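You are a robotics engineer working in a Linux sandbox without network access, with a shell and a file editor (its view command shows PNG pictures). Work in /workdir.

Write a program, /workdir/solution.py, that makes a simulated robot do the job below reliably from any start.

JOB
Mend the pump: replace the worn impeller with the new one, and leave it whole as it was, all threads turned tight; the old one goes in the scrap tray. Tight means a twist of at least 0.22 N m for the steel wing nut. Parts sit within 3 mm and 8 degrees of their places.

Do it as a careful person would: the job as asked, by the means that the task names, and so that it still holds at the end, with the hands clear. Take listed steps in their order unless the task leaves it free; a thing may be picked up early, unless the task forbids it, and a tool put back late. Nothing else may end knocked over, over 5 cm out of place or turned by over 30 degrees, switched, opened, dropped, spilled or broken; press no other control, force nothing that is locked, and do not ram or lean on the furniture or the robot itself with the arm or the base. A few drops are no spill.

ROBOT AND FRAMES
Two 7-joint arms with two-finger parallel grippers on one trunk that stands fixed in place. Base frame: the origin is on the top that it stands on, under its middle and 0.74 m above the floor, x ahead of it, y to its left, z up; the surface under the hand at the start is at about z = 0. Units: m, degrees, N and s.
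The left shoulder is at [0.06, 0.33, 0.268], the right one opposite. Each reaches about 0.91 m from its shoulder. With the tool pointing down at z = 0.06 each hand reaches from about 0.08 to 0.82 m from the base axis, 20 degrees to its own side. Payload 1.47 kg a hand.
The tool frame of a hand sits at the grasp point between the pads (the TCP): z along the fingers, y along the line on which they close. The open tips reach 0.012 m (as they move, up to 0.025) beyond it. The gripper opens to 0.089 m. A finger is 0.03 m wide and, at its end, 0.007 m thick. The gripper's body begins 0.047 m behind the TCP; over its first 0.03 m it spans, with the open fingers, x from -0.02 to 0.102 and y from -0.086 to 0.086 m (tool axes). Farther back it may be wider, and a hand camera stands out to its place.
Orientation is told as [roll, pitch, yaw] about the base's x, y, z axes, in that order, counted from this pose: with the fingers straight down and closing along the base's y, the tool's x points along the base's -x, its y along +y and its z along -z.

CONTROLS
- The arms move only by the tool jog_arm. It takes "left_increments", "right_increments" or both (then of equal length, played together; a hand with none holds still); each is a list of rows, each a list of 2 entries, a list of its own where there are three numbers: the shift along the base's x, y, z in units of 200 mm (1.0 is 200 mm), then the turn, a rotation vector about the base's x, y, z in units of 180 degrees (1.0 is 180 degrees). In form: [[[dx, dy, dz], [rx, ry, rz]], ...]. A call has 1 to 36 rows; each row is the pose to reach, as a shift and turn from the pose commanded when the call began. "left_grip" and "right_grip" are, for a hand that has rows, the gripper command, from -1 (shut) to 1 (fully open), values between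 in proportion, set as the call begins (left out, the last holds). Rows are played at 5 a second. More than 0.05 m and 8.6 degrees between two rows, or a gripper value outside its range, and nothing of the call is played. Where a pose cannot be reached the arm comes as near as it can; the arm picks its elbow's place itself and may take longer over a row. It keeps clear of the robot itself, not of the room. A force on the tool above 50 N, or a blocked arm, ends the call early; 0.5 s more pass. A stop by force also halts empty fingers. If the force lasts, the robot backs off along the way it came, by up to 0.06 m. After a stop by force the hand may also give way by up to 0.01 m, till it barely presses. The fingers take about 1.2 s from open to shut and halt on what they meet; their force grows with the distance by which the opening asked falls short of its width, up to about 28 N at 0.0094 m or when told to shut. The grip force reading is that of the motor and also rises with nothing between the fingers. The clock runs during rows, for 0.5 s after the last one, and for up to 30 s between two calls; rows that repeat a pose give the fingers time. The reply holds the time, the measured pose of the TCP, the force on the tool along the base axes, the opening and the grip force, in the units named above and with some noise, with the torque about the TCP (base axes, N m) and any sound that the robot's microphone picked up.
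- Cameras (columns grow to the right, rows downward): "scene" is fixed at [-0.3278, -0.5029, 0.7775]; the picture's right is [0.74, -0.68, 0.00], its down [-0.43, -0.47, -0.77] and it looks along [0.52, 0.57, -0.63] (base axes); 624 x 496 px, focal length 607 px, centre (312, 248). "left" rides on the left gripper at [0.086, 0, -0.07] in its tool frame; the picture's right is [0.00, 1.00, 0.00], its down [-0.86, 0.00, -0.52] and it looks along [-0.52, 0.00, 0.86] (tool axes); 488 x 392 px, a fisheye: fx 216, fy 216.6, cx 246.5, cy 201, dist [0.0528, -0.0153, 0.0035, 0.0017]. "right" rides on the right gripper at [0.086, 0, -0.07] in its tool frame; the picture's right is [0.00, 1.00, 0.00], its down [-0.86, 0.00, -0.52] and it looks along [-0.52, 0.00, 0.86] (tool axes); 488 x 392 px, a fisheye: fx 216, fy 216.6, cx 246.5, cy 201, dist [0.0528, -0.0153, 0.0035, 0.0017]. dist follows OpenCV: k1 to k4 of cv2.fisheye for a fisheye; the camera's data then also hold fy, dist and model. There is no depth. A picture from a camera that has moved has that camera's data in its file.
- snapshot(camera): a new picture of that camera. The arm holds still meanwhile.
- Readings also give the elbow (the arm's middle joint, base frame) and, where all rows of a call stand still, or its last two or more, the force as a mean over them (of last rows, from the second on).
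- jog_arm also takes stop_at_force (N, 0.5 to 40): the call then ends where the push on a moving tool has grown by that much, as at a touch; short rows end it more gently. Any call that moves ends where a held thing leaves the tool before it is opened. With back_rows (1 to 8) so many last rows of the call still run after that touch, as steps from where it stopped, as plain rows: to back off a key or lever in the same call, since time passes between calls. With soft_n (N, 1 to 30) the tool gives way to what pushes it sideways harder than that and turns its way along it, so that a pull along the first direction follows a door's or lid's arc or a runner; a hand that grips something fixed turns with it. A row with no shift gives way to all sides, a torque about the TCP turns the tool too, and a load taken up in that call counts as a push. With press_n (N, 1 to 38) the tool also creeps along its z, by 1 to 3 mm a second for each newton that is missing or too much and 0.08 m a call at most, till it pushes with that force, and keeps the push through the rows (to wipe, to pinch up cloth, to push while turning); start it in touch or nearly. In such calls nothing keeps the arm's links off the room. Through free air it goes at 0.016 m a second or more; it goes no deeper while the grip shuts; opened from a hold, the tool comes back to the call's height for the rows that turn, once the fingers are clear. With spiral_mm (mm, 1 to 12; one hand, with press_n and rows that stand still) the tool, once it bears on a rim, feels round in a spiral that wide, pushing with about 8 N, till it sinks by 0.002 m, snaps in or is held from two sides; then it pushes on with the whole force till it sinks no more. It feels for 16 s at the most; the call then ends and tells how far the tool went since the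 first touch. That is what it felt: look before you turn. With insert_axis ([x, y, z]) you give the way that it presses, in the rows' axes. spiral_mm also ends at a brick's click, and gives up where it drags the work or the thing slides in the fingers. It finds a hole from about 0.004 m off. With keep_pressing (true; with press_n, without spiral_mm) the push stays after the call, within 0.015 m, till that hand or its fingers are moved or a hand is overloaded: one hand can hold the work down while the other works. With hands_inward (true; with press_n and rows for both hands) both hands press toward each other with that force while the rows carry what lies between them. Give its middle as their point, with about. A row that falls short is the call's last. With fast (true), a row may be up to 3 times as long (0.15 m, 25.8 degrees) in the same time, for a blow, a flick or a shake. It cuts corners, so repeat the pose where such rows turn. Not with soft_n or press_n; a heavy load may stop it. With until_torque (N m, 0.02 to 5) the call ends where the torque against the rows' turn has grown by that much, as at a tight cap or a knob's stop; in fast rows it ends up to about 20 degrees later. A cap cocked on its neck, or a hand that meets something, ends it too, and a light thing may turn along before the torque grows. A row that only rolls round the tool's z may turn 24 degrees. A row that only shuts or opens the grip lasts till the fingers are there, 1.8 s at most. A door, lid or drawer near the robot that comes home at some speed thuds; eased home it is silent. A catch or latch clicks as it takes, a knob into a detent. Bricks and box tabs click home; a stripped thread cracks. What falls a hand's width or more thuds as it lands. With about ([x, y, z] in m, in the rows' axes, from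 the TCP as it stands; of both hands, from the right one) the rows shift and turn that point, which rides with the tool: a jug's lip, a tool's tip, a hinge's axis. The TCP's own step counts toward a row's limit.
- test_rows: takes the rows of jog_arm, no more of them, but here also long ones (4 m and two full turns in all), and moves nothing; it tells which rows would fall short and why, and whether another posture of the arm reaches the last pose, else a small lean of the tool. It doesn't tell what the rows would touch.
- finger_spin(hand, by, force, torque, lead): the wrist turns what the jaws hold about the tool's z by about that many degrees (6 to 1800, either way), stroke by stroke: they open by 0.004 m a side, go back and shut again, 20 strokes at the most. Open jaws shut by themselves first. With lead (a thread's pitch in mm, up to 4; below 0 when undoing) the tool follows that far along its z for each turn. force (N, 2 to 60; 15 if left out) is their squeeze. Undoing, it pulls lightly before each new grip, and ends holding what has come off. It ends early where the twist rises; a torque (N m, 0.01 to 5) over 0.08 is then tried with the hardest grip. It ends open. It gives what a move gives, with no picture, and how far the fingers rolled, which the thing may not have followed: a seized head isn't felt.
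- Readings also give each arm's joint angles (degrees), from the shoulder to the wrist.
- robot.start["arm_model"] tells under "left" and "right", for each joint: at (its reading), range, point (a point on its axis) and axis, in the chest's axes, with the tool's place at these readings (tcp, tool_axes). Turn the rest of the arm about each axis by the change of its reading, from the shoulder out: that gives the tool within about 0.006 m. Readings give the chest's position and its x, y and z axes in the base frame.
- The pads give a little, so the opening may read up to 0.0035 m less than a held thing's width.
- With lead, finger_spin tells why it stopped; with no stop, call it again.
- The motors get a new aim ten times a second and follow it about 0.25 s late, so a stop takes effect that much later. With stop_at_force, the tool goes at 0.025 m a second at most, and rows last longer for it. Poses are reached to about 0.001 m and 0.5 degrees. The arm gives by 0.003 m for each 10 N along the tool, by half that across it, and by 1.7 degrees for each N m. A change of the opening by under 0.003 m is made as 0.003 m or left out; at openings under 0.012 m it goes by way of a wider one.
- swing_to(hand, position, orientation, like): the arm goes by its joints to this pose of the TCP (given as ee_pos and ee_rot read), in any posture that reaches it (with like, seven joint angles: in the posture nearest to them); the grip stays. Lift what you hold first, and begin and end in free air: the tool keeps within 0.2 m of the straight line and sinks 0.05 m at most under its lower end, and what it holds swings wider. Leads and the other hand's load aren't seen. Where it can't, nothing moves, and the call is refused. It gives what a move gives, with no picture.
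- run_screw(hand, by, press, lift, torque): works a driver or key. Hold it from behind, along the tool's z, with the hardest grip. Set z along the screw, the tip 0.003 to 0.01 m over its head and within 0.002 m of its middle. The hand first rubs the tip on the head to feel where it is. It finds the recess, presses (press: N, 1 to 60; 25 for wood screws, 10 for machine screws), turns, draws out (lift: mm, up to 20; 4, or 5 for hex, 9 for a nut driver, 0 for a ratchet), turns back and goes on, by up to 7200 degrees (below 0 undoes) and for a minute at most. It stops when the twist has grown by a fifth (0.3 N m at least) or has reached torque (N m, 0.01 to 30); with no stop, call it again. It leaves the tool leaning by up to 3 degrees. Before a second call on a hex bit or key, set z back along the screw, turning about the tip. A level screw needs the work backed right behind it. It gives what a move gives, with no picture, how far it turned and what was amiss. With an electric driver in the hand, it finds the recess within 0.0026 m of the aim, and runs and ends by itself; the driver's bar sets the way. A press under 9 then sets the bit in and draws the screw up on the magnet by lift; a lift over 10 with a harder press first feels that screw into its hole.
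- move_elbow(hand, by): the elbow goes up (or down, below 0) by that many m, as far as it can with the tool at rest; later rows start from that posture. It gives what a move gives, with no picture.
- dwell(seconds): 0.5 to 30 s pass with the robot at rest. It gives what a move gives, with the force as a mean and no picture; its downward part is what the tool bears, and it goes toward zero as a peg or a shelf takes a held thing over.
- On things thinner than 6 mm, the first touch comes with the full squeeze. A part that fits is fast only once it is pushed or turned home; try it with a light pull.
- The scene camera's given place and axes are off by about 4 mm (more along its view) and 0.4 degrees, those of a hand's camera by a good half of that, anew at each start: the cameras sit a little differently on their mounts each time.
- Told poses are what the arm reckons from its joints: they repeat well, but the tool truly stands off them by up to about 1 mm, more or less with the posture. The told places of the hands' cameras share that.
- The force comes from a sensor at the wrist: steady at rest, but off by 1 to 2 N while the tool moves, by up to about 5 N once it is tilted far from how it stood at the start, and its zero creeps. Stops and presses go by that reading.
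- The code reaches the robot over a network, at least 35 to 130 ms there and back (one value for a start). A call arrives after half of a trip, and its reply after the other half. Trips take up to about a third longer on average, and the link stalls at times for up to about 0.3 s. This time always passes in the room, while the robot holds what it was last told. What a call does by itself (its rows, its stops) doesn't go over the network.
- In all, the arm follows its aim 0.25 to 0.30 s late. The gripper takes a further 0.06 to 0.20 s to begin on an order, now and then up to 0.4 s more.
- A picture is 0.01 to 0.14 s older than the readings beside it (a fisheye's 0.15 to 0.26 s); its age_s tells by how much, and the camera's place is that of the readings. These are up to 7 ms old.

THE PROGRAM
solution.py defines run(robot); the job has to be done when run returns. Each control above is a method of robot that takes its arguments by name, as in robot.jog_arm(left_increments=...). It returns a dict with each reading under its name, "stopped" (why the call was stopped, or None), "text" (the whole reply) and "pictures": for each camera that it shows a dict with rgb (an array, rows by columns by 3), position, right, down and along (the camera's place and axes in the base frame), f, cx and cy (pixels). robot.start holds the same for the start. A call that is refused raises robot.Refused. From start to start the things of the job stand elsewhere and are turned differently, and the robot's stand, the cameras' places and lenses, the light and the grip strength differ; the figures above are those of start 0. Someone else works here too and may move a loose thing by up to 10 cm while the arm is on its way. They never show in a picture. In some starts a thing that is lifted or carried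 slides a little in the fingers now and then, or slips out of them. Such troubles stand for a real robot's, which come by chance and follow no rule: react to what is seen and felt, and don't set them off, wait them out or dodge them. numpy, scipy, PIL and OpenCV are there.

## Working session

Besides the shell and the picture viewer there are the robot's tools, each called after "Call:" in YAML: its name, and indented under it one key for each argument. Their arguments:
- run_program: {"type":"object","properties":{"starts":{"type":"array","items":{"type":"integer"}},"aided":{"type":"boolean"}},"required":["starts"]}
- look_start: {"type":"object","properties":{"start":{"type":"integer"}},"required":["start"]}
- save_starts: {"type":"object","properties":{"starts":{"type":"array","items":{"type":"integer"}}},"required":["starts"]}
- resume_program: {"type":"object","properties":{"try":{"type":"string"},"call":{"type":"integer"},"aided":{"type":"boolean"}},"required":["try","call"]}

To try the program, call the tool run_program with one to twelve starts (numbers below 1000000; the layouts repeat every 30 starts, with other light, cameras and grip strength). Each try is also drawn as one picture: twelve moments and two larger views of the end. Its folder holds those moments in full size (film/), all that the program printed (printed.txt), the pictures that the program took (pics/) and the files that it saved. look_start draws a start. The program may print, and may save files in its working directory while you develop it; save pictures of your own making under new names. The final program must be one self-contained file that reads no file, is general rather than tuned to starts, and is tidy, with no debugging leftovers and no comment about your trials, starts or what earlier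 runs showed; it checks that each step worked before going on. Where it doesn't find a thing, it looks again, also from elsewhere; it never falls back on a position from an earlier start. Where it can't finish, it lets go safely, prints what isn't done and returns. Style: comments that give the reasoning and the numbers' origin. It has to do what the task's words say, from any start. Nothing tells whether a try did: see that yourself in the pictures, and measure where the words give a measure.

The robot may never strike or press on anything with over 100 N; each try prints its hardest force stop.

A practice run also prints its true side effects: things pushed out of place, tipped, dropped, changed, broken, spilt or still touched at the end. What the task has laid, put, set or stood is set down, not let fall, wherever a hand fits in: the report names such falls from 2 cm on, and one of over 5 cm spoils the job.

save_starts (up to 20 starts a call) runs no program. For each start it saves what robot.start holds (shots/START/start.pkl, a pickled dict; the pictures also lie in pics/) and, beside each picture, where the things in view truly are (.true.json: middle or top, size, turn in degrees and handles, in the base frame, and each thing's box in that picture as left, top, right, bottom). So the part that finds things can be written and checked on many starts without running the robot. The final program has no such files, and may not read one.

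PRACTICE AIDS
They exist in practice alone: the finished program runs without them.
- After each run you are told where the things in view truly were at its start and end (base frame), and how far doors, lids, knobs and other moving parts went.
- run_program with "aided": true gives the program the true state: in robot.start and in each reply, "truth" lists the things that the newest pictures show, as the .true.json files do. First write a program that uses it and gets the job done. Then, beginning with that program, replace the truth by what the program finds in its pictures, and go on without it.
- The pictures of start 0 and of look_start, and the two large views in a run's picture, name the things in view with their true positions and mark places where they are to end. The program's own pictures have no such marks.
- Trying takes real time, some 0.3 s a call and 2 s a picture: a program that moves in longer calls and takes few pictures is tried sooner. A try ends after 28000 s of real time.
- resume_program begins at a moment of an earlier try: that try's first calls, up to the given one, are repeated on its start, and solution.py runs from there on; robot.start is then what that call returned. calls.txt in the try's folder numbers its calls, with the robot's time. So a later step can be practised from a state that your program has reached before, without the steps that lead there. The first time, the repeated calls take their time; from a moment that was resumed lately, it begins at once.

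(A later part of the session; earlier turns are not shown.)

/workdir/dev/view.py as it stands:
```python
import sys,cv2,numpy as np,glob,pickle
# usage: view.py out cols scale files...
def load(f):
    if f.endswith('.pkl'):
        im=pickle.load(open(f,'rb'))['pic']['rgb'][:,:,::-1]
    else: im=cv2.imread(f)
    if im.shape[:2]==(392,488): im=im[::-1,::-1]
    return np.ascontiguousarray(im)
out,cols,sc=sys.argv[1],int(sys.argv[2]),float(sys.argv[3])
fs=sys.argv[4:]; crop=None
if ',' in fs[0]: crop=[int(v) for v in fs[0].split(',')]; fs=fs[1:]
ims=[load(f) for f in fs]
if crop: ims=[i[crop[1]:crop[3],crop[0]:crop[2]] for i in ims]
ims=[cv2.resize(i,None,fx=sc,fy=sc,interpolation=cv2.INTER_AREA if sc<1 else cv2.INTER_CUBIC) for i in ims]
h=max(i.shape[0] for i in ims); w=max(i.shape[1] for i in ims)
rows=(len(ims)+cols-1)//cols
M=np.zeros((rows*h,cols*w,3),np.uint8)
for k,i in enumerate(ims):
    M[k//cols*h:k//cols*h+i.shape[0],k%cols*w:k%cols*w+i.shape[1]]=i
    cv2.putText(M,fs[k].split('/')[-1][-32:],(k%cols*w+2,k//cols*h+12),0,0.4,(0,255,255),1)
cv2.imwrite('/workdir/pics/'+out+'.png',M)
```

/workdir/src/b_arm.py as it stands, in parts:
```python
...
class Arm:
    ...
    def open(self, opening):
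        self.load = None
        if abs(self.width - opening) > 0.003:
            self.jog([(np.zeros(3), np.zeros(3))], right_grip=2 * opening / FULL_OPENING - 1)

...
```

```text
truly, at the start (base frame, m): pump gasket middle [0.175, 0.05, 0.101], turned -90.0 degrees; new impeller middle [0.126, -0.126, 0.013], turned -13.0 degrees; pump housing middle [0.184, 0.042, 0.129], turned -90.0 degrees; pump strainer middle [0.175, 0.05, 0.164], turned -90.0 degrees; steel wing nut middle [0.237, 0.05, 0.177], turned -90.0 degrees; steel wing nut middle [0.144, 0.104, 0.177], turned -90.0 degrees; steel wing nut middle [0.144, -0.004, 0.177], turned -90.0 degrees; scrap tray top [0.266, -0.215, 0.004], turned 106.0 degrees; pump leaflet middle [0.473, 0.063, 0.133], turned -91.0 degrees
truly, at the end (base frame, m): pump gasket middle [0.22, 0.221, 0.002], turned -95.0 degrees; new impeller middle [0.175, 0.05, 0.125], turned -24.0 degrees; pump housing middle [0.228, 0.212, 0.029], turned -95.0 degrees; wear ring middle [0.29, -0.08, 0.007], turned -90.0 degrees; pump strainer middle [0.431, -0.259, 0.025], turned -86.0 degrees; impeller cap middle [0.175, 0.05, 0.145], turned -90.0 degrees; steel wing nut middle [0.31, -0.339, 0.01], turned -143.0 degrees; steel wing nut middle [0.38, -0.39, 0.01], turned -168.0 degrees; steel wing nut middle [0.461, -0.389, 0.01], turned -167.0 degrees; worn impeller middle [0.267, -0.215, 0.017], turned -90.0 degrees; scrap tray top [0.266, -0.215, 0.004], turned 106.0 degrees; pump motor middle [0.175, 0.05, 0.088], turned -90.0 degrees; pump leaflet middle [0.473, 0.063, 0.133], turned -91.0 degrees
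truly, parts that move: green mailer left inner wall turns from 90 (shut) to 0 (open) degrees: -0 at the start, -0 to -0 on the way, -0 at the end; green mailer left lid wing turns from 90 (shut) to 0 (open) degrees: 0 at the start, 0 to 0 on the way, 0 at the end; green mailer left back ear turns from 90 (shut) to 0 (open) degrees: 0 at the start, 0 to 0 on the way, 0 at the end; green mailer left wall top turns from 90 (shut) to 0 (open) degrees: -0 at the start, -0 to -0 on the way, -0 at the end; green mailer left outer wall turns from 90 (shut) to 0 (open) degrees: -0 at the start, -0 to -0 on the way, -0 at the end; green mailer lid turns from 90 (shut) to 0 (open) degrees: -0 at the start, -0 to -0 on the way, -0 at the end; green mailer tuck flap turns from 90 (shut) to 0 (open) degrees: -0 at the start, -0 to -0 on the way, -0 at the end
 0) lean 0
195/317s/896 take_off wing nut
275/457s/1348 FOUND wing nut expected [ 0.46  -0.389] -148 true (array([ 0.461, -0.389]), 0.0, -167.0, 0) lean 0
275/457s/1348 take_off strainer
296/489s/1415 FOUND strainer expected [ 0.43  -0.259] -91 true (array([ 0.431, -0.259]), 0.0, -86.0, 0) lean 0
296/489s/1415 take_off wear ring
318/520s/1479 take_off housing
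342/555s/1563 take_off impeller cap
362/580s/1597 take_off worn impeller
386/610s/1638 put_on new impeller
415/645s/1702 put_on impeller cap
448/681s/1766 put_on housing
478/740s/1958 TROUBLE the housing does not go on [0.1738 0.0501 0.168 ] ['the right tool went since the first touch: [-0.001, 0.0009, -0.0001]', 'stopped in row 2 (right hand): it sank and bears again, or is held from two sides; the commanded pose is now the measured one'] [(array([0.1745, 0.0505]), 0.103, -90.0, 0)]
481/741s/1965   then [(array([0.1745, 0.0505]), 0.103, -90.0, 0)]
489/756s/2004 put_on housing
498/768s/2021 TROUBLE the housing left the fingers [0.2195 0.2194 0.1381] ['stopped in row 2 (right hand): the held thing left the tool; the commanded pose is now the measured one'] [(array([0.20943506, 0.22534193]), 0.003, -96.0, 0)]
501/769s/2024   then [(array([0.20943506, 0.22534193]), 0.003, -96.0, 0)]
506/775s/2031   then [(array([0.20943506, 0.22534193]), 0.003, -96.0, 0)]
506/775s/2031 put_on housing
529/833s/2247 TROUBLE the housing does not go on [0.1748 0.0501 0.1674] ['the right tool went since the first touch: [-0.0002, 0.0007, -0.0004]'] [(array([0.17535295, 0.05035036]), 0.103, -89.0, 0)]
532/834s/2256   then [(array([0.17535295, 0.05035036]), 0.103, -89.0, 0)]
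540/850s/2303 put_on housing
544/853s/2307 FOUND housing expected [0.22 0.22] -103 true (array([0.22043506, 0.22034193]), 0.003, -96.0, 0) lean 0
565/917s/2563 TROUBLE the housing does not go on [0.176  0.0488 0.1688] ['the right tool went since the first touch: [0.0007, -0.0014, 0.0006]'] [(array([0.17635295, 0.04935036]), 0.102, -89.0, 1)]
568/918s/2572   then [(array([0.17635295, 0.04935036]), 0.102, -89.0, 1)]
576/934s/2619 FAIL Traceback (most recent call last):
  File "solution.py", line 653, in run
    try: Aided(L).mend(); L.note('DONE')
         ~~~~~~~~~~~~~^^
  File "solution.py", line 518, in mend
    self.put_on(part)
    ~~~~~~~~~~~^^^^^^
  File "solution.py", line 648, in put_on
    s.again(super().put_on, part)
    ~~~~~~~^^^^^^^^^^^^^^^^^^^^^^
  File "solution.py", line 644, in again
    raise RuntimeError('gave up')
RuntimeError: gave up

start 19: the program ran to its end; ended at 1413 s after 915 calls; force stops 0; side effects: none; picture: runs/019_start19/film.png
truly, at the start (base frame, m): pump gasket middle [0.175, 0.05, 0.101], turned -90.0 degrees; new impeller middle [0.053, -0.215, 0.013], turned 27.0 degrees; pump housing middle [0.184, 0.042, 0.129], turned -90.0 degrees; pump strainer middle [0.175, 0.05, 0.164], turned -90.0 degrees; steel wing nut middle [0.237, 0.05, 0.177], turned -90.0 degrees; steel wing nut middle [0.144, 0.104, 0.177], turned -90.0 degrees; steel wing nut middle [0.144, -0.004, 0.177], turned -90.0 degrees; scrap tray top [0.251, -0.164, 0.004], turned -63.0 degrees; pump leaflet middle [0.502, 0.128, 0.133], turned -83.0 degrees; scrap tray middle [0.251, -0.164, 0.014], turned 117.0 degrees
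truly, at the end (base frame, m): pump gasket middle [0.175, 0.048, 0.101], turned -90.0 degrees; new impeller middle [0.174, 0.05, 0.125], turned 29.0 degrees; pump housing middle [0.184, 0.04, 0.129], turned -90.0 degrees; pump strainer middle [0.175, 0.048, 0.164], turned -90.0 degrees; steel wing nut middle [0.237, 0.049, 0.177], turned -49.0 degrees; steel wing nut middle [0.144, 0.103, 0.177], turned -49.0 degrees; steel wing nut middle [0.143, -0.005, 0.177], turned -38.0 degrees; worn impeller middle [0.251, -0.164, 0.017], turned -90.0 degrees; scrap tray top [0.251, -0.164, 0.004], turned -63.0 degrees; scrap tray middle [0.251, -0.164, 0.014], turned 117.0 degrees; slide box middle [0.28, -0.46, 0.01], turned -94.0 degrees; pump motor middle [0.175, 0.049, 0.088], turned -90.0 degrees
truly, parts that move: green mailer left inner wall turns from 90 (shut) to 0 (open) degrees: -0 at the start, -0 to -0 on the way, -0 at the end; green mailer left lid wing turns from 90 (shut) to 0 (open) degrees: 0 at the start, 0 to 0 on the way, 0 at the end; green mailer left back ear turns from 90 (shut) to 0 (open) degrees: 0 at the start, 0 to 0 on the way, 0 at the end; green mailer left wall top turns from 90 (shut) to 0 (open) degrees: -0 at the start, -0 to -0 on the way, -0 at the end; green mailer left outer wall turns from 90 (shut) to 0 (open) degrees: -0 at the start, -0 to -0 on the way, -0 at the end; green mailer tuck flap turns from 90 (shut) to 0 (open) degrees: -0 at the start, -0 to -0 on the way, -0 at the end
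33/43s/87 spots [('wing', 0.35, -0.25, -136), ('wing', 0.3, -0.31, -141), ('wing', 0.43, -0.26, -138), ('stra', 0.33, -0.03, -89), ('wear', 0.4, -0.17, -161), ('hous', 0.26, 0.21, -109), ('impe', 0.48, -0.2, -135)]
33/43s/87 take_off wing nut
115/177s/508 FOUND wing nut expected [ 0.351 -0.249] -136 true (array([ 0.35, -0.25]), 0.0, -139.0, 0) lean 0
115/177s/508 take_off wing nut
191/310s/883 FOUND wing nut expected [ 0.3  -0.31] -141 true (array([ 0.3 , -0.31]), 0.0, -146.0, 0) lean 0
191/310s/883 take_off wing nut
270/439s/1309 FOUND wing nut expected [ 0.43 -0.26] -138 true (array([ 0.43, -0.26]), 0.0, -157.0, 0) lean 0
270/439s/1309 take_off strainer
290/467s/1366 take_off wear ring
314/499s/1442 take_off housing
336/530s/1527 take_off impeller cap
359/560s/1574 take_off worn impeller
384/591s/1616 put_on new impeller
418/624s/1675 put_on impeller cap
456/666s/1758 put_on housing
490/740s/2011 put_on wear ring
523/777s/2063 put_on strainer
553/809s/2112 put_on wing nut
565/823s/2125 TROUBLE the fingers stopped at 0.0 m, not on the wing nut [ 0.3498 -0.2493  0.0281] [] [(array([ 0.406, -0.331]), 0.0, -80.0, 0), (array([ 0.3 , -0.31]), 0.0, -146.0, 0), (array([ 0.43, -0.26]), 0.0, -157.0, 0)]
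568/824s/2128   then [(array([ 0.406, -0.331]), 0.0, -80.0, 0), (array([ 0.3 , -0.31]), 0.0, -146.0, 0), (array([ 0.43, -0.26]), 0.0, -157.0, 0)]
573/830s/2135   then [(array([ 0.406, -0.331]), 0.0, -80.0, 0), (array([ 0.3 , -0.31]), 0.0, -146.0, 0), (array([ 0.43, -0.26]), 0.0, -157.0, 0)]
573/830s/2135 put_on wing nut
578/834s/2141 FOUND wing nut expected [ 0.3  -0.31] -146 true (array([ 0.406, -0.331]), 0.0, -80.0, 0) lean 0
650/949s/2391 put_on wing nut
722/1063s/2673 put_on wing nut
786/1172s/2946 tighten
915/1413s/3589 DONE

start 20: the program ran to its end; ended at 1484 s after 959 calls; force stops 0; side effects: none; picture: runs/019_start20/film.png
truly, at the start (base frame, m): pump gasket middle [0.175, 0.05, 0.101], turned -90.0 degrees; new impeller middle [0.025, -0.197, 0.013], turned 113.0 degrees; pump housing middle [0.184, 0.042, 0.129], turned -90.0 degrees; pump strainer middle [0.175, 0.05, 0.164], turned -90.0 degrees; steel wing nut middle [0.237, 0.05, 0.177], turned -90.0 degrees; steel wing nut middle [0.144, 0.104, 0.177], turned -90.0 degrees; steel wing nut middle [0.144, -0.004, 0.177], turned -90.0 degrees; scrap tray top [0.167, -0.139, 0.004], turned 70.0 degrees; pump leaflet middle [0.413, 0.203, 0.133], turned -101.0 degrees; slide box middle [0.28, -0.46, 0.01], turned -94.0 degrees
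truly, at the end (base frame, m): pump gasket middle [0.174, 0.051, 0.101], turned -90.0 degrees; new impeller middle [0.175, 0.05, 0.125], turned 85.0 degrees; pump housing middle [0.183, 0.042, 0.129], turned -90.0 degrees; pump strainer middle [0.175, 0.051, 0.164], turned -90.0 degrees; steel wing nut middle [0.237, 0.05, 0.177], turned -51.0 degrees; steel wing nut middle [0.144, 0.104, 0.177], turned -32.0 degrees; steel wing nut middle [0.144, -0.004, 0.177], turned -38.0 degrees; worn impeller middle [0.168, -0.138, 0.017], turned -90.0 degrees; scrap tray top [0.167, -0.139, 0.004], turned 70.0 degrees; scrap tray middle [0.167, -0.139, 0.014], turned -110.0 degrees; slide box middle [0.28, -0.46, 0.01], turned -94.0 degrees; pump leaflet middle [0.413, 0.203, 0.133], turned -101.0 degrees; pump motor middle [0.175, 0.05, 0.088], turned -90.0 degrees
truly, parts that move: green mailer left lid wing turns from 90 (shut) to 0 (open) degrees: 0 at the start, 0 to 0 on the way, 0 at the end; green mailer left inner wall turns from 90 (shut) to 0 (open) degrees: -0 at the start, -0 to -0 on the way, -0 at the end; green mailer left back ear turns from 90 (shut) to 0 (open) degrees: 0 at the start, 0 to 0 on the way, 0 at the end; green mailer left wall top turns from 90 (shut) to 0 (open) degrees: -0 at the start, -0 to -0 on the way, -0 at the end
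33/45s/87 spots [('wing', 0.4, -0.26, -138), ('wing', 0.49, -0.17, -133), ('wing', 0.48, -0.25, -138), ('stra', 0.22, 0.23, -46), ('wear', 0.3, -0.28, -138), ('hous', 0.35, -0.12, -155), ('impe', 0.37, -0.33, -143)]
33/45s/87 take_off wing nut
117/184s/513 take_off wing nut
198/324s/909 take_off wing nut
280/464s/1327 take_off strainer
301/494s/1393 FOUND strainer expected [0.221 0.23 ] -90 true (array([0.221, 0.231]), 0.0, -87.0, 0) lean 0
301/494s/1393 take_off wear ring
313/514s/1433 TROUBLE the wear ring left the fingers [ 0.2998 -0.28    0.3131] ['heard: thud', 'stopped in row 9 (right hand): the held thing left the tool; the commanded pose is now the measured one'] [(array([ 0.306, -0.299]), 0.0, -81.0, 0)]
316/515s/1439   then [(array([ 0.306, -0.299]), 0.0, -81.0, 0)]
321/520s/1448   then [(array([ 0.306, -0.299]), 0.0, -81.0, 0)]
338/544s/1489 take_off housing
359/577s/1557 take_off impeller cap
381/609s/1601 take_off worn impeller
409/645s/1661 put_on new impeller
447/682s/1727 put_on impeller cap
484/728s/1801 put_on housing
515/771s/1882 put_on wear ring
547/811s/1944 put_on strainer
583/857s/2019 put_on wing nut
657/978s/2274 put_on wing nut
663/985s/2281 FOUND wing nut expected [ 0.49 -0.17] -133 true (array([ 0.534, -0.242]), 0.0, -132.0, 0) lean 0
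733/1098s/2556 put_on wing nut
806/1215s/2832 tighten
959/1484s/3516 DONE

start 22: the program ran to its end; ended at 1455 s after 938 calls; force stops 0; side effects: none; picture: runs/019_start22/film.png
truly, at the start (base frame, m): pump gasket middle [0.175, 0.0, 0.101], turned -90.0 degrees; new impeller middle [0.045, -0.156, 0.013], turned -76.0 degrees; pump housing middle [0.184, -0.008, 0.129], turned -90.0 degrees; pump strainer middle [0.175, 0.0, 0.164], turned -90.0 degrees; steel wing nut middle [0.237, 0.0, 0.177], turned -90.0 degrees; steel wing nut middle [0.144, 0.054, 0.177], turned -90.0 degrees; steel wing nut middle [0.144, -0.054, 0.177], turned -90.0 degrees; scrap tray top [0.277, -0.252, 0.004], turned 86.0 degrees; pump leaflet middle [0.427, 0.071, 0.133], turned -74.0 degrees; slide box middle [0.28, -0.51, 0.01], turned -94.0 degrees; pump motor middle [0.175, 0.0, 0.088], turned -90.0 degrees; mailer leaflet middle [0.534, -0.76, 0.133], turned -90.0 degrees; scrap tray middle [0.277, -0.252, 0.014], turned -94.0 degrees; green mailer left lid wing middle [0.274, -0.664, 0.002], turned to 0.0 degrees (shut 90.0, open 0.0)
truly, at the end (base frame, m): pump gasket middle [0.174, 0.0, 0.101], turned -90.0 degrees; new impeller middle [0.175, 0.0, 0.125], turned -90.0 degrees; pump housing middle [0.183, -0.008, 0.129], turned -90.0 degrees; pump strainer middle [0.175, 0.0, 0.164], turned -90.0 degrees; steel wing nut middle [0.237, 0.0, 0.177], turned -89.0 degrees; steel wing nut middle [0.144, 0.054, 0.177], turned -32.0 degrees; steel wing nut middle [0.144, -0.054, 0.177], turned -44.0 degrees; worn impeller middle [0.278, -0.252, 0.017], turned -88.0 degrees; scrap tray top [0.277, -0.252, 0.004], turned 86.0 degrees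; scrap tray middle [0.277, -0.252, 0.014], turned -94.0 degrees; pump motor middle [0.175, 0.0, 0.088], turned -90.0 degrees; slide box middle [0.28, -0.51, 0.01], turned -94.0 degrees; pump leaflet middle [0.427, 0.071, 0.133], turned -74.0 degrees
truly, parts that move: green mailer left lid wing turns from 90 (shut) to 0 (open) degrees: 0 at the start, 0 to 0 on the way, 0 at the end; green mailer left inner wall turns from 90 (shut) to 0 (open) degrees: -0 at the start, -0 to -0 on the way, -0 at the end; green mailer left back ear turns from 90 (shut) to 0 (open) degrees: 0 at the start, 0 to 0 on the way, 0 at the end; green mailer left wall top turns from 90 (shut) to 0 (open) degrees: -0 at the start, -0 to -0 on the way, -0 at the end; green mailer left outer wall turns from 90 (shut) to 0 (open) degrees: -0 at the start, -0 to -0 on the way, -0 at the end; green mailer lid turns from 90 (shut) to 0 (open) degrees: -0 at the start, -0 to -0 on the way, -0 at the end; green mailer tuck flap turns from 90 (shut) to 0 (open) degrees: -0 at the start, -0 to -0 on the way, -0 at the end
33/45s/86 spots [('wing', 0.3, -0.38, -150), ('wing', 0.38, -0.4, -151), ('wing', 0.46, -0.42, -151), ('stra', 0.22, 0.16, -109), ('wear', 0.29, -0.11, -93), ('hous', 0.46, -0.27, -140), ('impe', 0.22, -0.15, -120)]
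33/45s/86 take_off wing nut
116/184s/566 FOUND wing nut expected [ 0.301 -0.379] -151 true (array([ 0.3  , -0.379]), 0.0, -170.0, 0) lean 0
116/184s/566 take_off wing nut
195/318s/984 FOUND wing nut expected [ 0.381 -0.399] -151 true (array([ 0.38 , -0.399]), 0.0, -170.0, 0) lean 0
195/318s/984 take_off wing nut
274/450s/1427 FOUND wing nut expected [ 0.46 -0.42] -151 true (array([ 0.46, -0.42]), 0.0, -155.0, 0) lean 0
274/450s/1427 take_off strainer
298/483s/1505 take_off wear ring
319/512s/1569 take_off housing
343/548s/1644 take_off impeller cap
366/578s/1688 take_off worn impeller
389/607s/1746 put_on new impeller
419/643s/1806 put_on impeller cap
448/675s/1861 put_on housing
480/733s/2036 put_on wear ring
490/745s/2050 TROUBLE the fingers stopped at 0.0 m, not on the wear ring [ 0.2898 -0.1108  0.0277] [] [(array([ 0.301, -0.054]), 0.0, -93.0, 0)]
493/746s/2053   then [(array([ 0.301, -0.054]), 0.0, -93.0, 0)]
498/753s/2060   then [(array([ 0.301, -0.054]), 0.0, -93.0, 0)]
498/753s/2060 put_on wear ring
529/794s/2153 put_on strainer
546/814s/2178 TROUBLE the strainer left the fingers [0.2193 0.1591 0.3168] ['heard: thud', 'stopped in row 6 (right hand): the held thing left the tool; the commanded pose is now the measured one'] [(array([0.199, 0.174]), 0.0, -95.0, 0)]
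549/815s/2181   then [(array([0.199, 0.174]), 0.0, -95.0, 0)]
554/820s/2188   then [(array([0.199, 0.174]), 0.0, -95.0, 0)]
554/820s/2188 put_on strainer
585/853s/2244 put_on wing nut
656/967s/2500 put_on wing nut
723/1079s/2759 put_on wing nut
791/1196s/3075 tighten
938/1455s/3771 DONE

start 26: the program ran to its end; ended at 579 s after 366 calls; force stops 1, the hardest at 50 N; side effects: su cap is still touched; picture: runs/019_start26/film.png
truly, at the start (base frame, m): pump gasket middle [0.175, 0.05, 0.101], turned -90.0 degrees; new impeller middle [0.028, -0.19, 0.013], turned -13.0 degrees; pump housing middle [0.184, 0.042, 0.129], turned -90.0 degrees; pump strainer middle [0.175, 0.05, 0.164], turned -90.0 degrees; steel wing nut middle [0.237, 0.05, 0.177], turned -90.0 degrees; steel wing nut middle [0.144, 0.104, 0.177], turned -90.0 degrees; steel wing nut middle [0.144, -0.004, 0.177], turned -90.0 degrees; scrap tray top [0.218, -0.175, 0.004], turned -4.0 degrees; pump leaflet middle [0.479, 0.019, 0.133], turned -99.0 degrees; pump motor middle [0.175, 0.05, 0.088], turned -90.0 degrees; scrap tray middle [0.218, -0.175, 0.014], turned 176.0 degrees; slide box middle [0.28, -0.46, 0.01], turned -94.0 degrees
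truly, at the end (base frame, m): pump gasket middle [0.269, 0.2, 0.002], turned -90.0 degrees; new impeller middle [0.028, -0.19, 0.013], turned -13.0 degrees; pump housing middle [0.278, 0.192, 0.029], turned -90.0 degrees; wear ring middle [0.491, -0.299, 0.007], turned -90.0 degrees; pump strainer middle [0.341, -0.289, 0.025], turned -90.0 degrees; impeller cap middle [0.562, -0.267, 0.317], turned -89.0 degrees; steel wing nut middle [0.441, -0.38, 0.01], turned -147.0 degrees; steel wing nut middle [0.371, -0.42, 0.01], turned -153.0 degrees; steel wing nut middle [0.521, -0.39, 0.01], turned -166.0 degrees; worn impeller middle [0.175, 0.05, 0.125], turned -90.0 degrees; scrap tray top [0.218, -0.175, 0.004], turned -4.0 degrees; pump leaflet middle [0.479, 0.019, 0.133], turned -99.0 degrees
truly, parts that move: green mailer left lid wing turns from 90 (shut) to 0 (open) degrees: 0 at the start, 0 to 0 on the way, 0 at the end; green mailer left back ear turns from 90 (shut) to 0 (open) degrees: 0 at the start, 0 to 0 on the way, 0 at the end; green mailer tuck flap turns from 90 (shut) to 0 (open) degrees: -0 at the start, -0 to -0 on the way, -0 at the end; green mailer left inner wall turns from 90 (shut) to 0 (open) degrees: -0 at the start, -0 to -0 on the way, -0 at the end; green mailer lid turns from 90 (shut) to 0 (open) degrees: -0 at the start, -0 to -0 on the way, -0 at the end; green mailer left wall top turns from 90 (shut) to 0 (open) degrees: -0 at the start, -0 to -0 on the way, -0 at the end
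33/46s/90 spots [('wing', 0.44, -0.38, -147), ('wing', 0.37, -0.42, -152), ('wing', 0.52, -0.39, -147), ('stra', 0.34, -0.29, -139), ('wear', 0.49, -0.3, -141), ('hous', 0.27, 0.2, -109), ('impe', 0.57, -0.28, -201)]
33/46s/90 take_off wing nut
115/180s/517 take_off wing nut
197/315s/893 take_off wing nut
275/453s/1333 FOUND wing nut expected [ 0.52 -0.39] -146 true (array([ 0.521, -0.39 ]), 0.0, -166.0, 0) lean 0
275/453s/1333 take_off strainer
299/486s/1408 take_off wear ring
323/519s/1473 take_off housing
347/553s/1538 take_off impeller cap
361/573s/1566 TROUBLE the hand did not get to [ 0.57  -0.28   0.312] [ 0.5485 -0.2631  0.3095] ['stopped in row 13 (right hand): the force on the tool passed its limit at 50 N (the readings are from after the stop); the commanded pose is now the measured one'] [(array([ 0.55 , -0.263]), 0.282, -90.0, 3)]
364/574s/1571   then [(array([ 0.549, -0.263]), 0.282, -90.0, 3)]
366/579s/1577 FAIL .py", line 370, in set_down
    self.travel(point(xy, z + 0.065), yaw, arm.lean)
    ~~~~~~~~~~~^^^^^^^^^^^^^^^^^^^^^^^^^^^^^^^^^^^^^
  File "solution.py", line 301, in travel
    arm.move(backed_off(target, yaw, lean, top - target[2]), yaw, lean)
    ~~~~~~~~^^^^^^^^^^^^^^^^^^^^^^^^^^^^^^^^^^^^^^^^^^^^^^^^^^^^^^^^^^^
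  File "solution.py", line 142, in move
    raise Trouble(f'the hand did not get to {np.round(leg[-1, :3], 3)}')
<run_path>.Trouble: the hand did not get to [ 0.57  -0.28   0.312]

start 28: the program ran to its end; ended at 1079 s after 706 calls; force stops 4, the hardest at 50 N; side effects: none; picture: runs/019_start28/film.png
truly, at the start (base frame, m): pump gasket middle [0.175, 0.05, 0.101], turned -90.0 degrees; new impeller middle [0.024, -0.136, 0.013], turned -161.0 degrees; pump housing middle [0.184, 0.042, 0.129], turned -90.0 degrees; pump strainer middle [0.175, 0.05, 0.164], turned -90.0 degrees; steel wing nut middle [0.237, 0.05, 0.177], turned -90.0 degrees; steel wing nut middle [0.144, 0.104, 0.177], turned -90.0 degrees; steel wing nut middle [0.144, -0.004, 0.177], turned -90.0 degrees; scrap tray top [0.301, -0.199, 0.004], turned 123.0 degrees; pump leaflet middle [0.386, 0.22, 0.133], turned -90.0 degrees; pump motor middle [0.175, 0.05, 0.088], turned -90.0 degrees; scrap tray middle [0.301, -0.199, 0.014], turned -57.0 degrees
truly, at the end (base frame, m): pump gasket middle [0.175, 0.05, 0.102], turned -89.0 degrees; new impeller middle [0.175, 0.05, 0.125], turned -149.0 degrees; pump housing middle [0.184, 0.042, 0.129], turned -89.0 degrees; pump strainer middle [0.176, 0.05, 0.164], turned -90.0 degrees; steel wing nut middle [0.237, 0.05, 0.178], turned -2.0 degrees; steel wing nut middle [0.144, 0.103, 0.178], turned 13.0 degrees; steel wing nut middle [0.559, -0.23, 0.01], turned -142.0 degrees; worn impeller middle [0.301, -0.2, 0.017], turned -90.0 degrees; scrap tray top [0.301, -0.199, 0.004], turned 123.0 degrees; scrap tray middle [0.301, -0.199, 0.014], turned -57.0 degrees; pump leaflet middle [0.386, 0.22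, 0.133], turned -90.0 degrees
truly, parts that move: green mailer left inner wall turns from 90 (shut) to 0 (open) degrees: -0 at the start, -0 to -0 on the way, -0 at the end; green mailer left lid wing turns from 90 (shut) to 0 (open) degrees: 0 at the start, 0 to 0 on the way, 0 at the end; green mailer left back ear turns from 90 (shut) to 0 (open) degrees: 0 at the start, 0 to 0 on the way, 0 at the end; green mailer tuck flap turns from 90 (shut) to 0 (open) degrees: -0 at the start, -0 to -0 on the way, -0 at the end; green mailer left wall top turns from 90 (shut) to 0 (open) degrees: -0 at the start, -0 to -0 on the way, -0 at the end; green mailer left outer wall turns from 90 (shut) to 0 (open) degrees: -0 at the start, -0 to -0 on the way, -0 at the end
put_on wing nut
683/1064s/2520 TROUBLE the hand did not get to [ 0.559 -0.23   0.096] [ 0.5594 -0.2311  0.2798] ['stopped in row 3 (right hand): the force on the tool passed its limit at 50 N (the readings are from after the stop); the commanded pose is now the measured one'] [(array([0.237, 0.05 ]), 0.168, -2.0, 0), (array([0.144, 0.103]), 0.168, 13.0, 0), (array([ 0.559, -0.23 ]), 0.0, -142.0, 0)]
686/1065s/2524   then [(array([0.237, 0.05 ]), 0.168, -2.0, 0), (array([0.144, 0.103]), 0.168, 13.0, 0), (array([ 0.559, -0.23 ]), 0.0, -142.0, 0)]
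690/1068s/2529   then [(array([0.237, 0.05 ]), 0.168, -2.0, 0), (array([0.144, 0.103]), 0.168, 13.0, 0), (array([ 0.559, -0.23 ]), 0.0, -142.0, 0)]
690/1068s/2529 put_on wing nut
692/1070s/2531 TROUBLE the hand did not get to [ 0.559 -0.23   0.096] [ 0.5588 -0.2294  0.2731] ['stopped in row 3 (right hand): the force on the tool passed its limit at 50 N (the readings are from after the stop); the commanded pose is now the measured one'] [(array([0.237, 0.05 ]), 0.168, -2.0, 0), (array([0.144, 0.103]), 0.168, 13.0, 0), (array([ 0.559, -0.23 ]), 0.0, -142.0, 0)]
695/1071s/2534   then [(array([0.237, 0.05 ]), 0.168, -2.0, 0), (array([0.144, 0.103]), 0.168, 13.0, 0), (array([ 0.559, -0.23 ]), 0.0, -142.0, 0)]
699/1074s/2539   then [(array([0.237, 0.05 ]), 0.168, -2.0, 0), (array([0.144, 0.103]), 0.168, 13.0, 0), (array([ 0.559, -0.23 ]), 0.0, -142.0, 0)]
699/1074s/2539 put_on wing nut
701/1075s/2540 TROUBLE the hand did not get to [ 0.559 -0.23   0.096] [ 0.5593 -0.2297  0.2875] ['stopped in row 2 (right hand): the force on the tool passed its limit at 50 N (the readings are from after the stop); the commanded pose is now the measured one'] [(array([0.237, 0.05 ]), 0.168, -2.0, 0), (array([0.144, 0.103]), 0.168, 13.0, 0), (array([ 0.559, -0.23 ]), 0.0, -142.0, 0)]
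704/1076s/2543   then [(array([0.237, 0.05 ]), 0.168, -2.0, 0), (array([0.144, 0.103]), 0.168, 13.0, 0), (array([ 0.559, -0.23 ]), 0.0, -142.0, 0)]
706/1079s/2546 FAIL .arm.lean); s.robot.note('  then', s.true(part.name))
    ~~~~~~^^^^^^^^^^^^^^^^^^^^^^^^^^^^^^^^^^^^^^^
  File "solution.py", line 305, in look
    self.travel(target, yaw, lean)
    ~~~~~~~~~~~^^^^^^^^^^^^^^^^^^^
  File "solution.py", line 302, in travel
    arm.move(target, yaw, lean)
    ~~~~~~~~^^^^^^^^^^^^^^^^^^^
  File "solution.py", line 142, in move
    raise Trouble(f'the hand did not get to {np.round(leg[-1, :3], 3)}')
<run_path>.Trouble: the hand did not get to [ 0.559 -0.23   0.3  ]
```

```bash
cd /workdir; cat > dev/L.py <<'E'
import pickle,cv2,numpy as np,glob,sys
def load(run,s): return pickle.load(open(glob.glob(f'/workdir/runs/{run:03d}_start{s}')[0]+'/log.pkl','rb'))
def pic(e):
    p=dict(e['pic']); p['rgb']=cv2.imdecode(p['rgb'],1); return p
def tr(e,name): return [t for t in e.get('truth') or [] if name in t['name'] and 'centre' in t]
def show(L,a,b,name=None):
    for i in range(a,min(b,len(L))):
        e=L[i]
        if 'right_ee_pos' not in e: print(i,e['call'],e['tag']); continue
        A=e['args']; r=A.get('right_increments'); o={k[:5]:v for k,v in A.items() if 'incr' not in k}
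        t=sorted(tr(e,name),key=lambda t:np.hypot(*(np.array(t['centre'][:2])-e['right_ee_pos'][:2])))[:1] if name else []
        print(i,e['time'],(r[0],np.round(np.array(r[1][0])*200,1).tolist(),round(r[1][1][2]*180,1)) if r else e['call'],o or '',e['right_ee_pos'],e['right_ee_rot'][2],'F',e['right_wrist_force'],'w',e['right_grip_width'],[x.split('):')[-1][:28] for x in e['text']] or '',*[(x['centre'][:2],x['foot_top_z'][0],x['yaw'],x['tilt']) for x in t])
if __name__=='__main__':
    a=sys.argv; show(load(int(a[1]),int(a[2])),int(a[3]),int(a[4]),a[5] if len(a)>5 else None)
E
ls runs/019_start28/film | tail -4; python3 dev/view.py a 3 1 runs/019_start28/pics/$(ls runs/019_start28/pics | grep scene.png | tail -1) runs/019_start28/pics/$(ls runs/019_start28/pics | grep right.png | tail -1) runs/019_start28/pics/$(ls runs/019_start28/pics | grep right.png | sed -n 3p) runs/019_start12/pics/$(ls runs/019_start12/pics | grep right.png | tail -1) runs/019_start12/film/$(ls runs/019_start12/film | tail -1) runs/019_start28/pics/$(ls runs/019_start28/pics | grep right.png | sed -n 5p)
```

```text
08_727s.png
09_894s.png
10_1046s.png
11_1079s.png
```

View /workdir/pics/a.png

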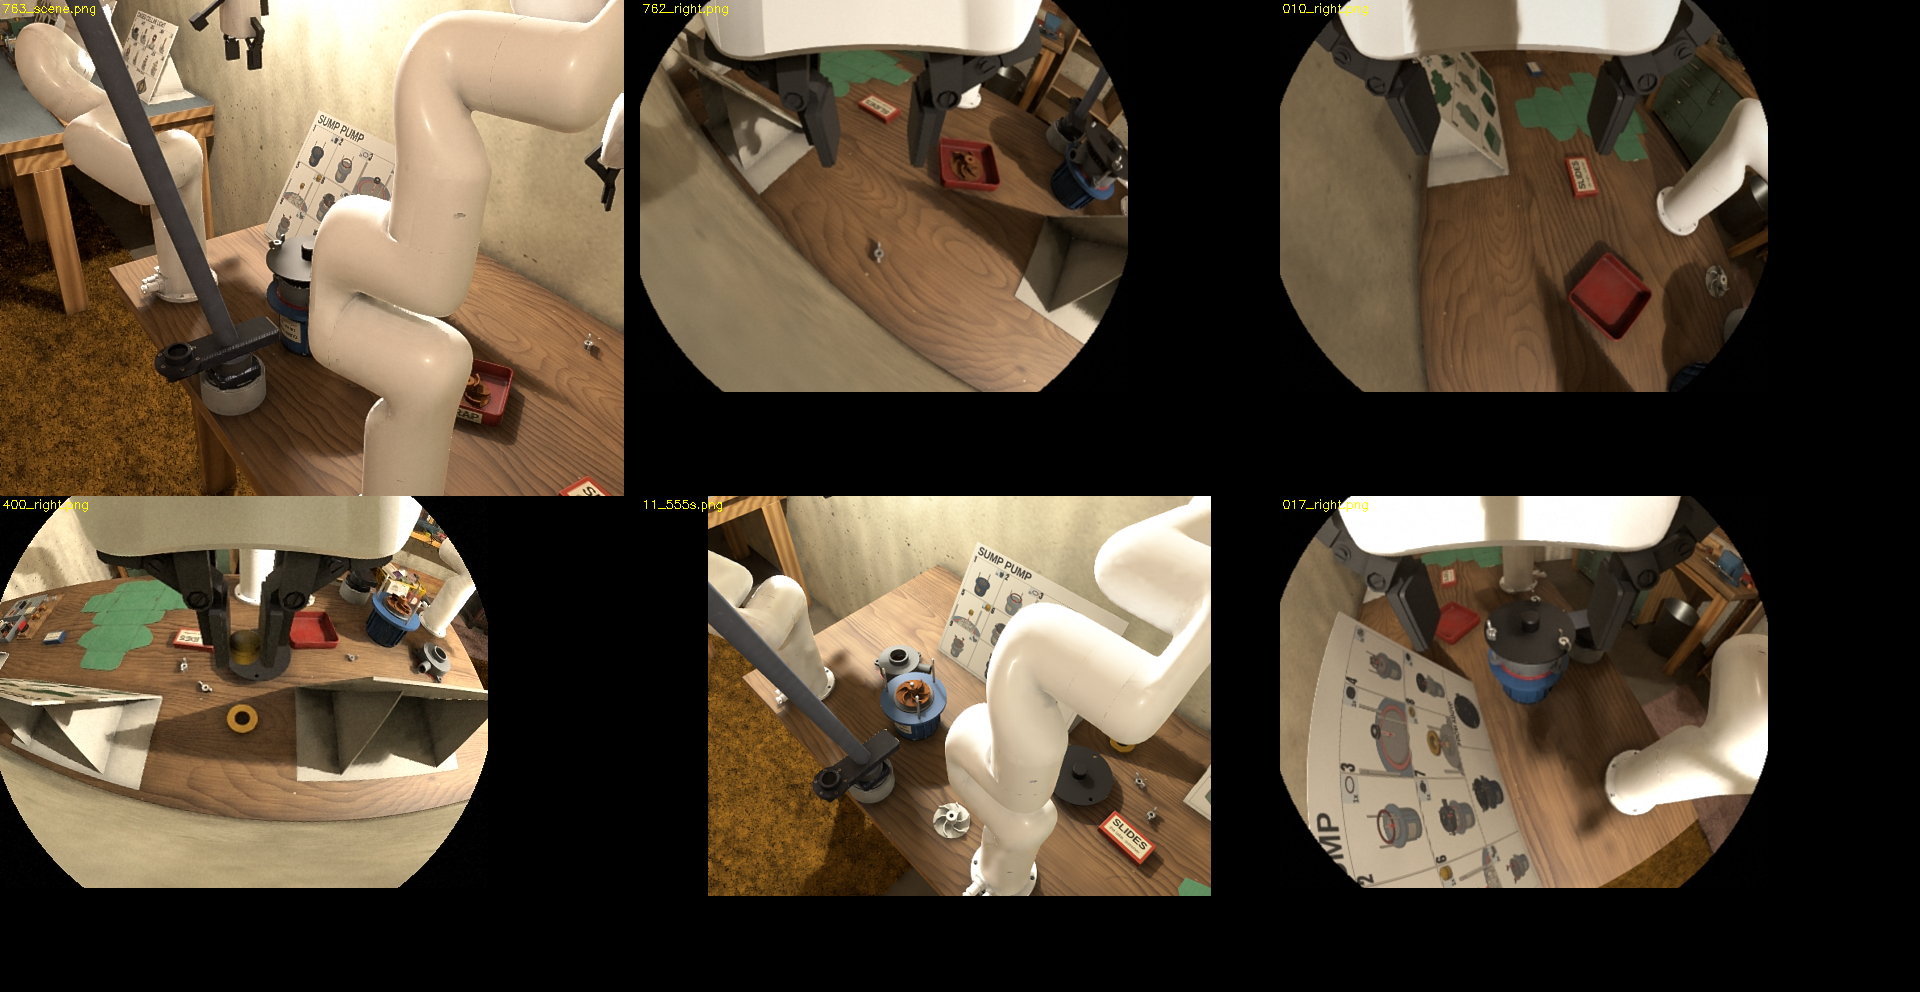

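```bash
cd /workdir; echo CAP; python3 dev/L.py 19 14 444 456 cap | cut -c1-200; echo HOUS; python3 dev/L.py 19 14 517 525 hous| cut -c1-260; echo; python3 dev/L.py 19 14 556 559 hous| cut -c1-260; echo SLIPS; python3 dev/L.py 19 7 102 108 nut| cut -c1-200; python3 dev/L.py 19 20 309 313 ring| cut -c1-200;  python3 dev/L.py 19 22 539 546 strainer| cut -c1-200; python3 dev/L.py 19 16 496 498 hous| cut -c1-200
```

```text
CAP
444 670.3 (2, [-0.0, -0.0, -1.0], 0.0)  [0.1746, 0.0996, 0.1668] -141.1 F [-0.5, -0.7, 3.4] w 0.0177  ([0.175, 0.1], 0.139, -94.0, 0)
445 671.3 (2, [-0.0, -0.0, -1.0], 0.0)  [0.1746, 0.0996, 0.1668] -141.1 F [-0.9, -2.0, 5.9] w 0.0177  ([0.175, 0.1], 0.139, -94.0, 0)
446 672.4 (2, [-0.0, -0.0, -1.0], 0.0)  [0.1746, 0.0997, 0.1668] -141.1 F [-1.1, -3.4, 8.3] w 0.0177  ([0.175, 0.1], 0.139, -94.0, 0)
447 673.4 (2, [-0.0, -0.0, -1.0], 0.0)  [0.1747, 0.0997, 0.1667] -141.1 F [-1.6, -4.6, 10.9] w 0.0177  ([0.175, 0.1], 0.139, -94.0, 0)
448 674.4 (2, [-0.0, -0.0, -1.0], 0.0)  [0.1747, 0.0997, 0.1666] -141.1 F [-2.0, -5.7, 13.5] w 0.0177  ([0.175, 0.1], 0.139, -95.0, 0)
449 675.5 (2, [-0.0, -0.0, -1.0], 0.0)  [0.1747, 0.0998, 0.1666] -141.1 F [-2.4, -7.5, 16.3] w 0.0177  ([0.175, 0.1], 0.139, -95.0, 0)
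450 676.6 (2, [-0.0, -0.0, -1.0], 0.0)  [0.1747, 0.0998, 0.1665] -141.1 F [-2.8, -7.8, 17.7] w 0.0177  ([0.175, 0.1], 0.139, -95.0, 0)
451 677.7 (2, [-0.0, -0.0, -1.0], 0.0)  [0.1748, 0.0999, 0.1663] -141.1 F [-3.2, -9.7, 20.9] w 0.0177  ([0.175, 0.1], 0.139, -95.0, 0)
452 678.7 (2, [-0.0, -0.0, -1.0], 0.0)  [0.1748, 0.1, 0.1662] -141.1 F [-3.1, -9.5, 20.6] w 0.0171  ([0.175, 0.1], 0.139, -95.0, 0)
453 679.7 (2, [-0.0, -0.0, -1.0], 0.0)  [0.1751, 0.1001, 0.1653] -141.1 F [-3.1, -9.6, 21.5] w 0.0171  ([0.175, 0.1], 0.139, -95.0, 0)
454 680.8 (2, [-0.0, -0.0, -1.0], 0.0)  [0.1752, 0.1004, 0.1645] -141.1 F [-2.6, -8.8, 21.8] w 0.0171  ([0.175, 0.1], 0.139, -95.0, 0)
455 681.8 (2, [-0.0, -0.0, -1.0], 0.0)  [0.1755, 0.1005, 0.1635] -141.1 F [-2.1, -8.8, 21.9] w 0.0171  ([0.175, 0.1], 0.139, -95.0, 0)
HOUS
517 753.0 (1, [0.1, 0.8, 0.5], -0.2)  [0.1743, 0.1003, 0.248] -128.4 F [-0.2, 1.1, -1.0] w 0.0496  ([0.182, 0.091], 0.182, -90.0, 0)
518 753.9 (1, [0.5, -0.2, 0.0], 0.1)  [0.1754, 0.0998, 0.2483] -128.5 F [-0.3, 0.7, -1.1] w 0.0496  ([0.183, 0.09], 0.182, -90.0, 0)
519 760.4 (30, [-0.0, -0.0, -87.3], 0.0) {'stop_': 4} [0.1753, 0.1004, 0.169] -128.3 F [0.5, 1.3, 0.2] w 0.0496 [' the force on the tool chang'] ([0.183, 0.091], 0.103, -90.0, 0)
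520 770.5 (2, [0.0, 0.0, 0.0], 0.0) {'press': 8, 'spira': 3, 'inser': [0, 0, -1]} [0.1757, 0.0993, 0.1685] -124.6 F [-0.8, 2.7, 0.5] w 0.0493 ['the right tool went since th', ' it sank and bears again, or'] ([0.184, 0.091], 0.103, -90.0, 0)
521 771.6 (3, [-0.0, -0.0, -7.5], 0.0) {'stop_': 4} [0.1758, 0.0992, 0.1685] -124.7 F [-0.9, 1.8, -1.5] w 0.0493 [' the force on the tool chang'] ([0.184, 0.091], 0.103, -90.0, 0)
522 782.1 (2, [0.0, 0.0, 0.0], 0.0) {'press': 8, 'spira': 3, 'inser': [0, 0, -1]} [0.1759, 0.0991, 0.1684] -124.5 F [-0.7, 1.4, -0.2] w 0.0493 ['the right tool went since th', ' it sank and bears again, or'] ([0.184, 0.091], 0.102, -90.0, 0)
523 783.2 (3, [-0.0, -0.0, -7.4], 0.0) {'stop_': 4} [0.1757, 0.0992, 0.1683] -124.5 F [-0.8, 1.5, -1.2] w 0.0493 [' the force on the tool chang'] ([0.184, 0.091], 0.103, -90.0, 0)
524 799.5 (2, [0.0, 0.0, 0.0], 0.0) {'press': 8, 'spira': 3, 'inser': [0, 0, -1]} [0.1761, 0.1002, 0.1676] -122.1 F [-1.1, 1.1, -0.9] w 0.0493 ['the right tool went since th', ' it sank and bears again, or'] ([0.185, 0.092], 0.103, -89.0, 0)

556 846.3 (30, [-0.0, -0.0, -87.1], 0.0) {'stop_': 4} [0.1747, 0.1002, 0.1671] -123.2 F [-0.4, 0.6, -0.8] w 0.0493 [' the force on the tool chang'] ([0.184, 0.092], 0.103, -90.0, 0)
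557 847.5 (1, [0.0, 0.0, 0.0], 0.0) {'right': 0.4831460674157304} [0.1747, 0.1003, 0.1671] -123.2 F [-0.5, 0.8, 0.7] w 0.0655  ([0.184, 0.092], 0.103, -90.0, 0)
558 849.4 (2, [0.0, 0.0, 45.0], -0.0)  [0.1752, 0.1007, 0.212] -123.3 F [-0.5, 0.5, 0.8] w 0.0655  ([0.184, 0.092], 0.103, -90.0, 0)
SLIPS
102 160.1 (3, [0.0, 0.0, 3.0], 0.0) {'stop_': 3} [0.237, 0.0505, 0.205] -24.6 F [-0.3, 0.2, 0.0] w 0.0147  ([0.235, 0.051], 0.176, -23.0, 0)
103 161.1 (2, [0.0, 0.0, 6.5], 0.0) {'stop_': 20} [0.2371, 0.0503, 0.211] -24.8 F [-0.5, -0.1, 0.1] w 0.0147  ([0.236, 0.05], 0.182, -23.0, 0)
104 162.4 (3, [0.0, 0.0, 102.5], -0.0)  [0.2369, 0.0494, 0.3134] -24.8 F [0.3, 0.0, 0.2] w 0.0147  ([0.235, 0.05], 0.285, -23.0, 0)
105 165.6 (13, [-6.9, -159.4, 0.1], -92.5)  [0.2305, -0.1096, 0.3134] -117.6 F [-0.3, 0.1, 0.0] w 0.0147  ([0.23, -0.109], 0.285, -116.0, 1)
106 167.4 (6, [-0.5, -0.4, -219.9], 0.3)  [0.2296, -0.1103, 0.094] -116.9 F [-0.6, 0.0, 0.2] w 0.0147  ([0.229, -0.11], 0.066, -115.0, 0)
107 170.4 (9, [-0.0, -0.0, -53.5], 0.0) {'stop_': 4} [0.2295, -0.1099, 0.0442] -117.0 F [-0.1, 0.2, 0.5] w 0.0 [' the held thing left the too'] ([0.229, -0.108], 0.0, -93.0, 0)
309 507.9 (1, [0.0, 0.0, 0.0], 0.0) {'right': -1} [0.1753, 0.0502, 0.1757] -137.4 F [0.7, -0.7, 0.6] w 0.0569  ([0.175, 0.05], 0.148, -90.0, 0)
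310 509.4 (4, [0.0, 0.0, 15.3], 0.0) {'stop_': 20} [0.1754, 0.0495, 0.1913] -137.5 F [0.8, -0.5, -1.8] w 0.0569  ([0.175, 0.05], 0.164, -90.0, 0)
311 510.9 (4, [0.0, 0.0, 121.7], 0.0)  [0.1754, 0.0497, 0.313] -137.5 F [0.9, -0.8, -1.8] w 0.0569  ([0.175, 0.05], 0.285, -90.0, 0)
312 513.6 (9, [124.6, -329.7, 0.0], -0.0)  [0.2998, -0.28, 0.3131] -137.4 F [0.9, -0.3, -0.5] w 0.0331 ['heard: thud', ' the held thing left the too'] ([0.306, -0.299], 0.0, -81.0, 0)
539 807.2 (1, [0.6, -0.1, -0.2], -0.0)  [0.2209, 0.1594, 0.0571] -108.6 F [-0.6, -0.4, 0.1] w 0.0505  ([0.22, 0.159], 0.0, -89.0, 0)
540 808.1 (1, [-0.6, -0.3, -0.1], -0.0)  [0.2199, 0.1584, 0.0574] -108.7 F [-0.3, -0.4, 0.0] w 0.0505  ([0.22, 0.159], 0.0, -89.0, 0)
541 809.5 (1, [0.0, 0.0, 0.0], 0.0) {'right': -1} [0.2196, 0.1588, 0.0572] -108.6 F [-0.7, 0.0, 0.1] w 0.03  ([0.22, 0.159], 0.0, -89.0, 0)
542 810.6 (2, [0.0, 0.0, 70.0], 0.0)  [0.2199, 0.1585, 0.1265] -108.6 F [-0.8, -0.3, -1.3] w 0.03  ([0.22, 0.159], 0.069, -89.0, 0)
543 811.7 dwell {'secon': 0.5} [0.2202, 0.1589, 0.1266] -108.6 F [-0.7, -0.5, -1.3] w 0.03  ([0.22, 0.159], 0.07, -89.0, 0)
544 snapshot held strainer
545 813.5 (6, [0.0, 0.0, 215.4], -0.0)  [0.2193, 0.1591, 0.3168] -108.6 F [-0.9, -0.8, -0.3] w 0.0 ['heard: thud', ' the held thing left the too'] ([0.199, 0.174], 0.0, -95.0, 0)
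496 766.6 (1, [0.0, 0.0, 0.0], 0.0) {'right': -1} [0.2194, 0.2195, 0.0676] -106.6 F [-0.1, -0.2, 0.5] w 0.0492  ([0.228, 0.211], 0.003, -95.0, 0)
497 767.9 (2, [0.0, 0.0, 70.0], -0.0)  [0.2195, 0.2194, 0.1381] -106.6 F [-0.1, -0.3, 1.0] w 0.0312 [' the held thing left the too'] ([0.217, 0.216], 0.003, -96.0, 0)
```

```bash
cd /workdir; cat > dev/t7.py <<'E'
import sys; sys.path.insert(0,'dev')
from L import *
run=int(sys.argv[1])
HOLD={'nut':0.0285,'strainer':0.057,'ring':0.028,'housing':0.062,'cap':0.0275,'impeller':0.04}
for d in sorted(glob.glob(f'runs/{run:03d}_start*')):
    s=int(d.split('start')[1]); L=load(run,s); out=[]
    i=0
    while i<len(L):
        e=L[i]
        if e['args'].get('right_grip')==-1 and e['right_grip_width']>0.01:
            j=i+1
            while j<len(L) and 'right_grip' not in L[j]['args']: j+=1
            seg=[x for x in L[i:j] if 'right_ee_pos' in x and x['right_grip_width']>e['right_grip_width']-0.004]
            P=np.array([x['right_ee_pos'] for x in seg])
            if np.ptp(P[:,2])>0.05:
                nm=e['tag'].split()[-1]
                if nm not in HOLD: i=j; continue
                def off(x):
                    T=[t for t in x.get('truth',[]) if t['name'].endswith(nm) and 'centre' in t]
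                    if not T: return None
                    t=min(T,key=lambda t:np.hypot(*(np.array(t['centre'][:2])-x['right_ee_pos'][:2])))
                    c=np.array(t['centre'][:2]); u=lambda a:np.array([np.cos(np.radians(a)),np.sin(np.radians(a))])
                    if nm=='housing': c=c-0.0085*(u(t['yaw'])+u(t['yaw']+90))
                    dd=c-x['right_ee_pos'][:2]; y=x['right_ee_rot'][2]
                    if np.hypot(*dd)>0.02: return None
                    return np.array([dd@u(y)*1e3,dd@u(y+90)*1e3,(x['right_ee_pos'][2]-t['foot_top_z'][0]-HOLD[nm])*1e3,t['tilt']])
                O=[off(x) for x in seg if x['right_ee_pos'][2]>0.09 or x is seg[0]]; O=[o for o in O if o is not None]
                m=np.array(O); k=np.abs(m).argmax(0); m=m[k,range(4)]
                if (np.abs(m)>[2.2,2.2,1.6,1.5]).any(): out.append(f'{i}{nm[:4]}{m.round().astype(int).tolist()}'.replace(' ',''))
            i=j
        else: i+=1
    print(s,*out)
E
python3 dev/t7.py 19
```

```text
11 94nut[3,1,-1,0] 249nut[1,1,2,0] 449cap[-2,1,-3,3] 528hous[-1,2,3,0]
12 94nut[0,0,-2,0] 347cap[-3,1,1,5]
13 468hous[1,-1,5,1]
14 429cap[-1,0,-3,1] 506hous[2,1,6,2] 545hous[-1,1,3,0]
16 459hous[-1,1,4,1] 513hous[1,1,5,1] 546hous[-1,1,8,4]
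19 467hous[2,1,5,0] 534stra[-1,-1,2,1]
20 427impe[1,-1,1,2] 494hous[1,-1,4,1]
22 101nut[0,-1,-2,1] 374impe[1,0,3,0] 460hous[-1,-1,4,1]
26 182nut[-1,1,-2,0] 286stra[-1,-1,2,0] 357cap[-4,-1,1,9]
28 455hous[1,1,4,1]
7
9 320hous[-1,1,2,0] 458hous[-1,1,4,0]
```

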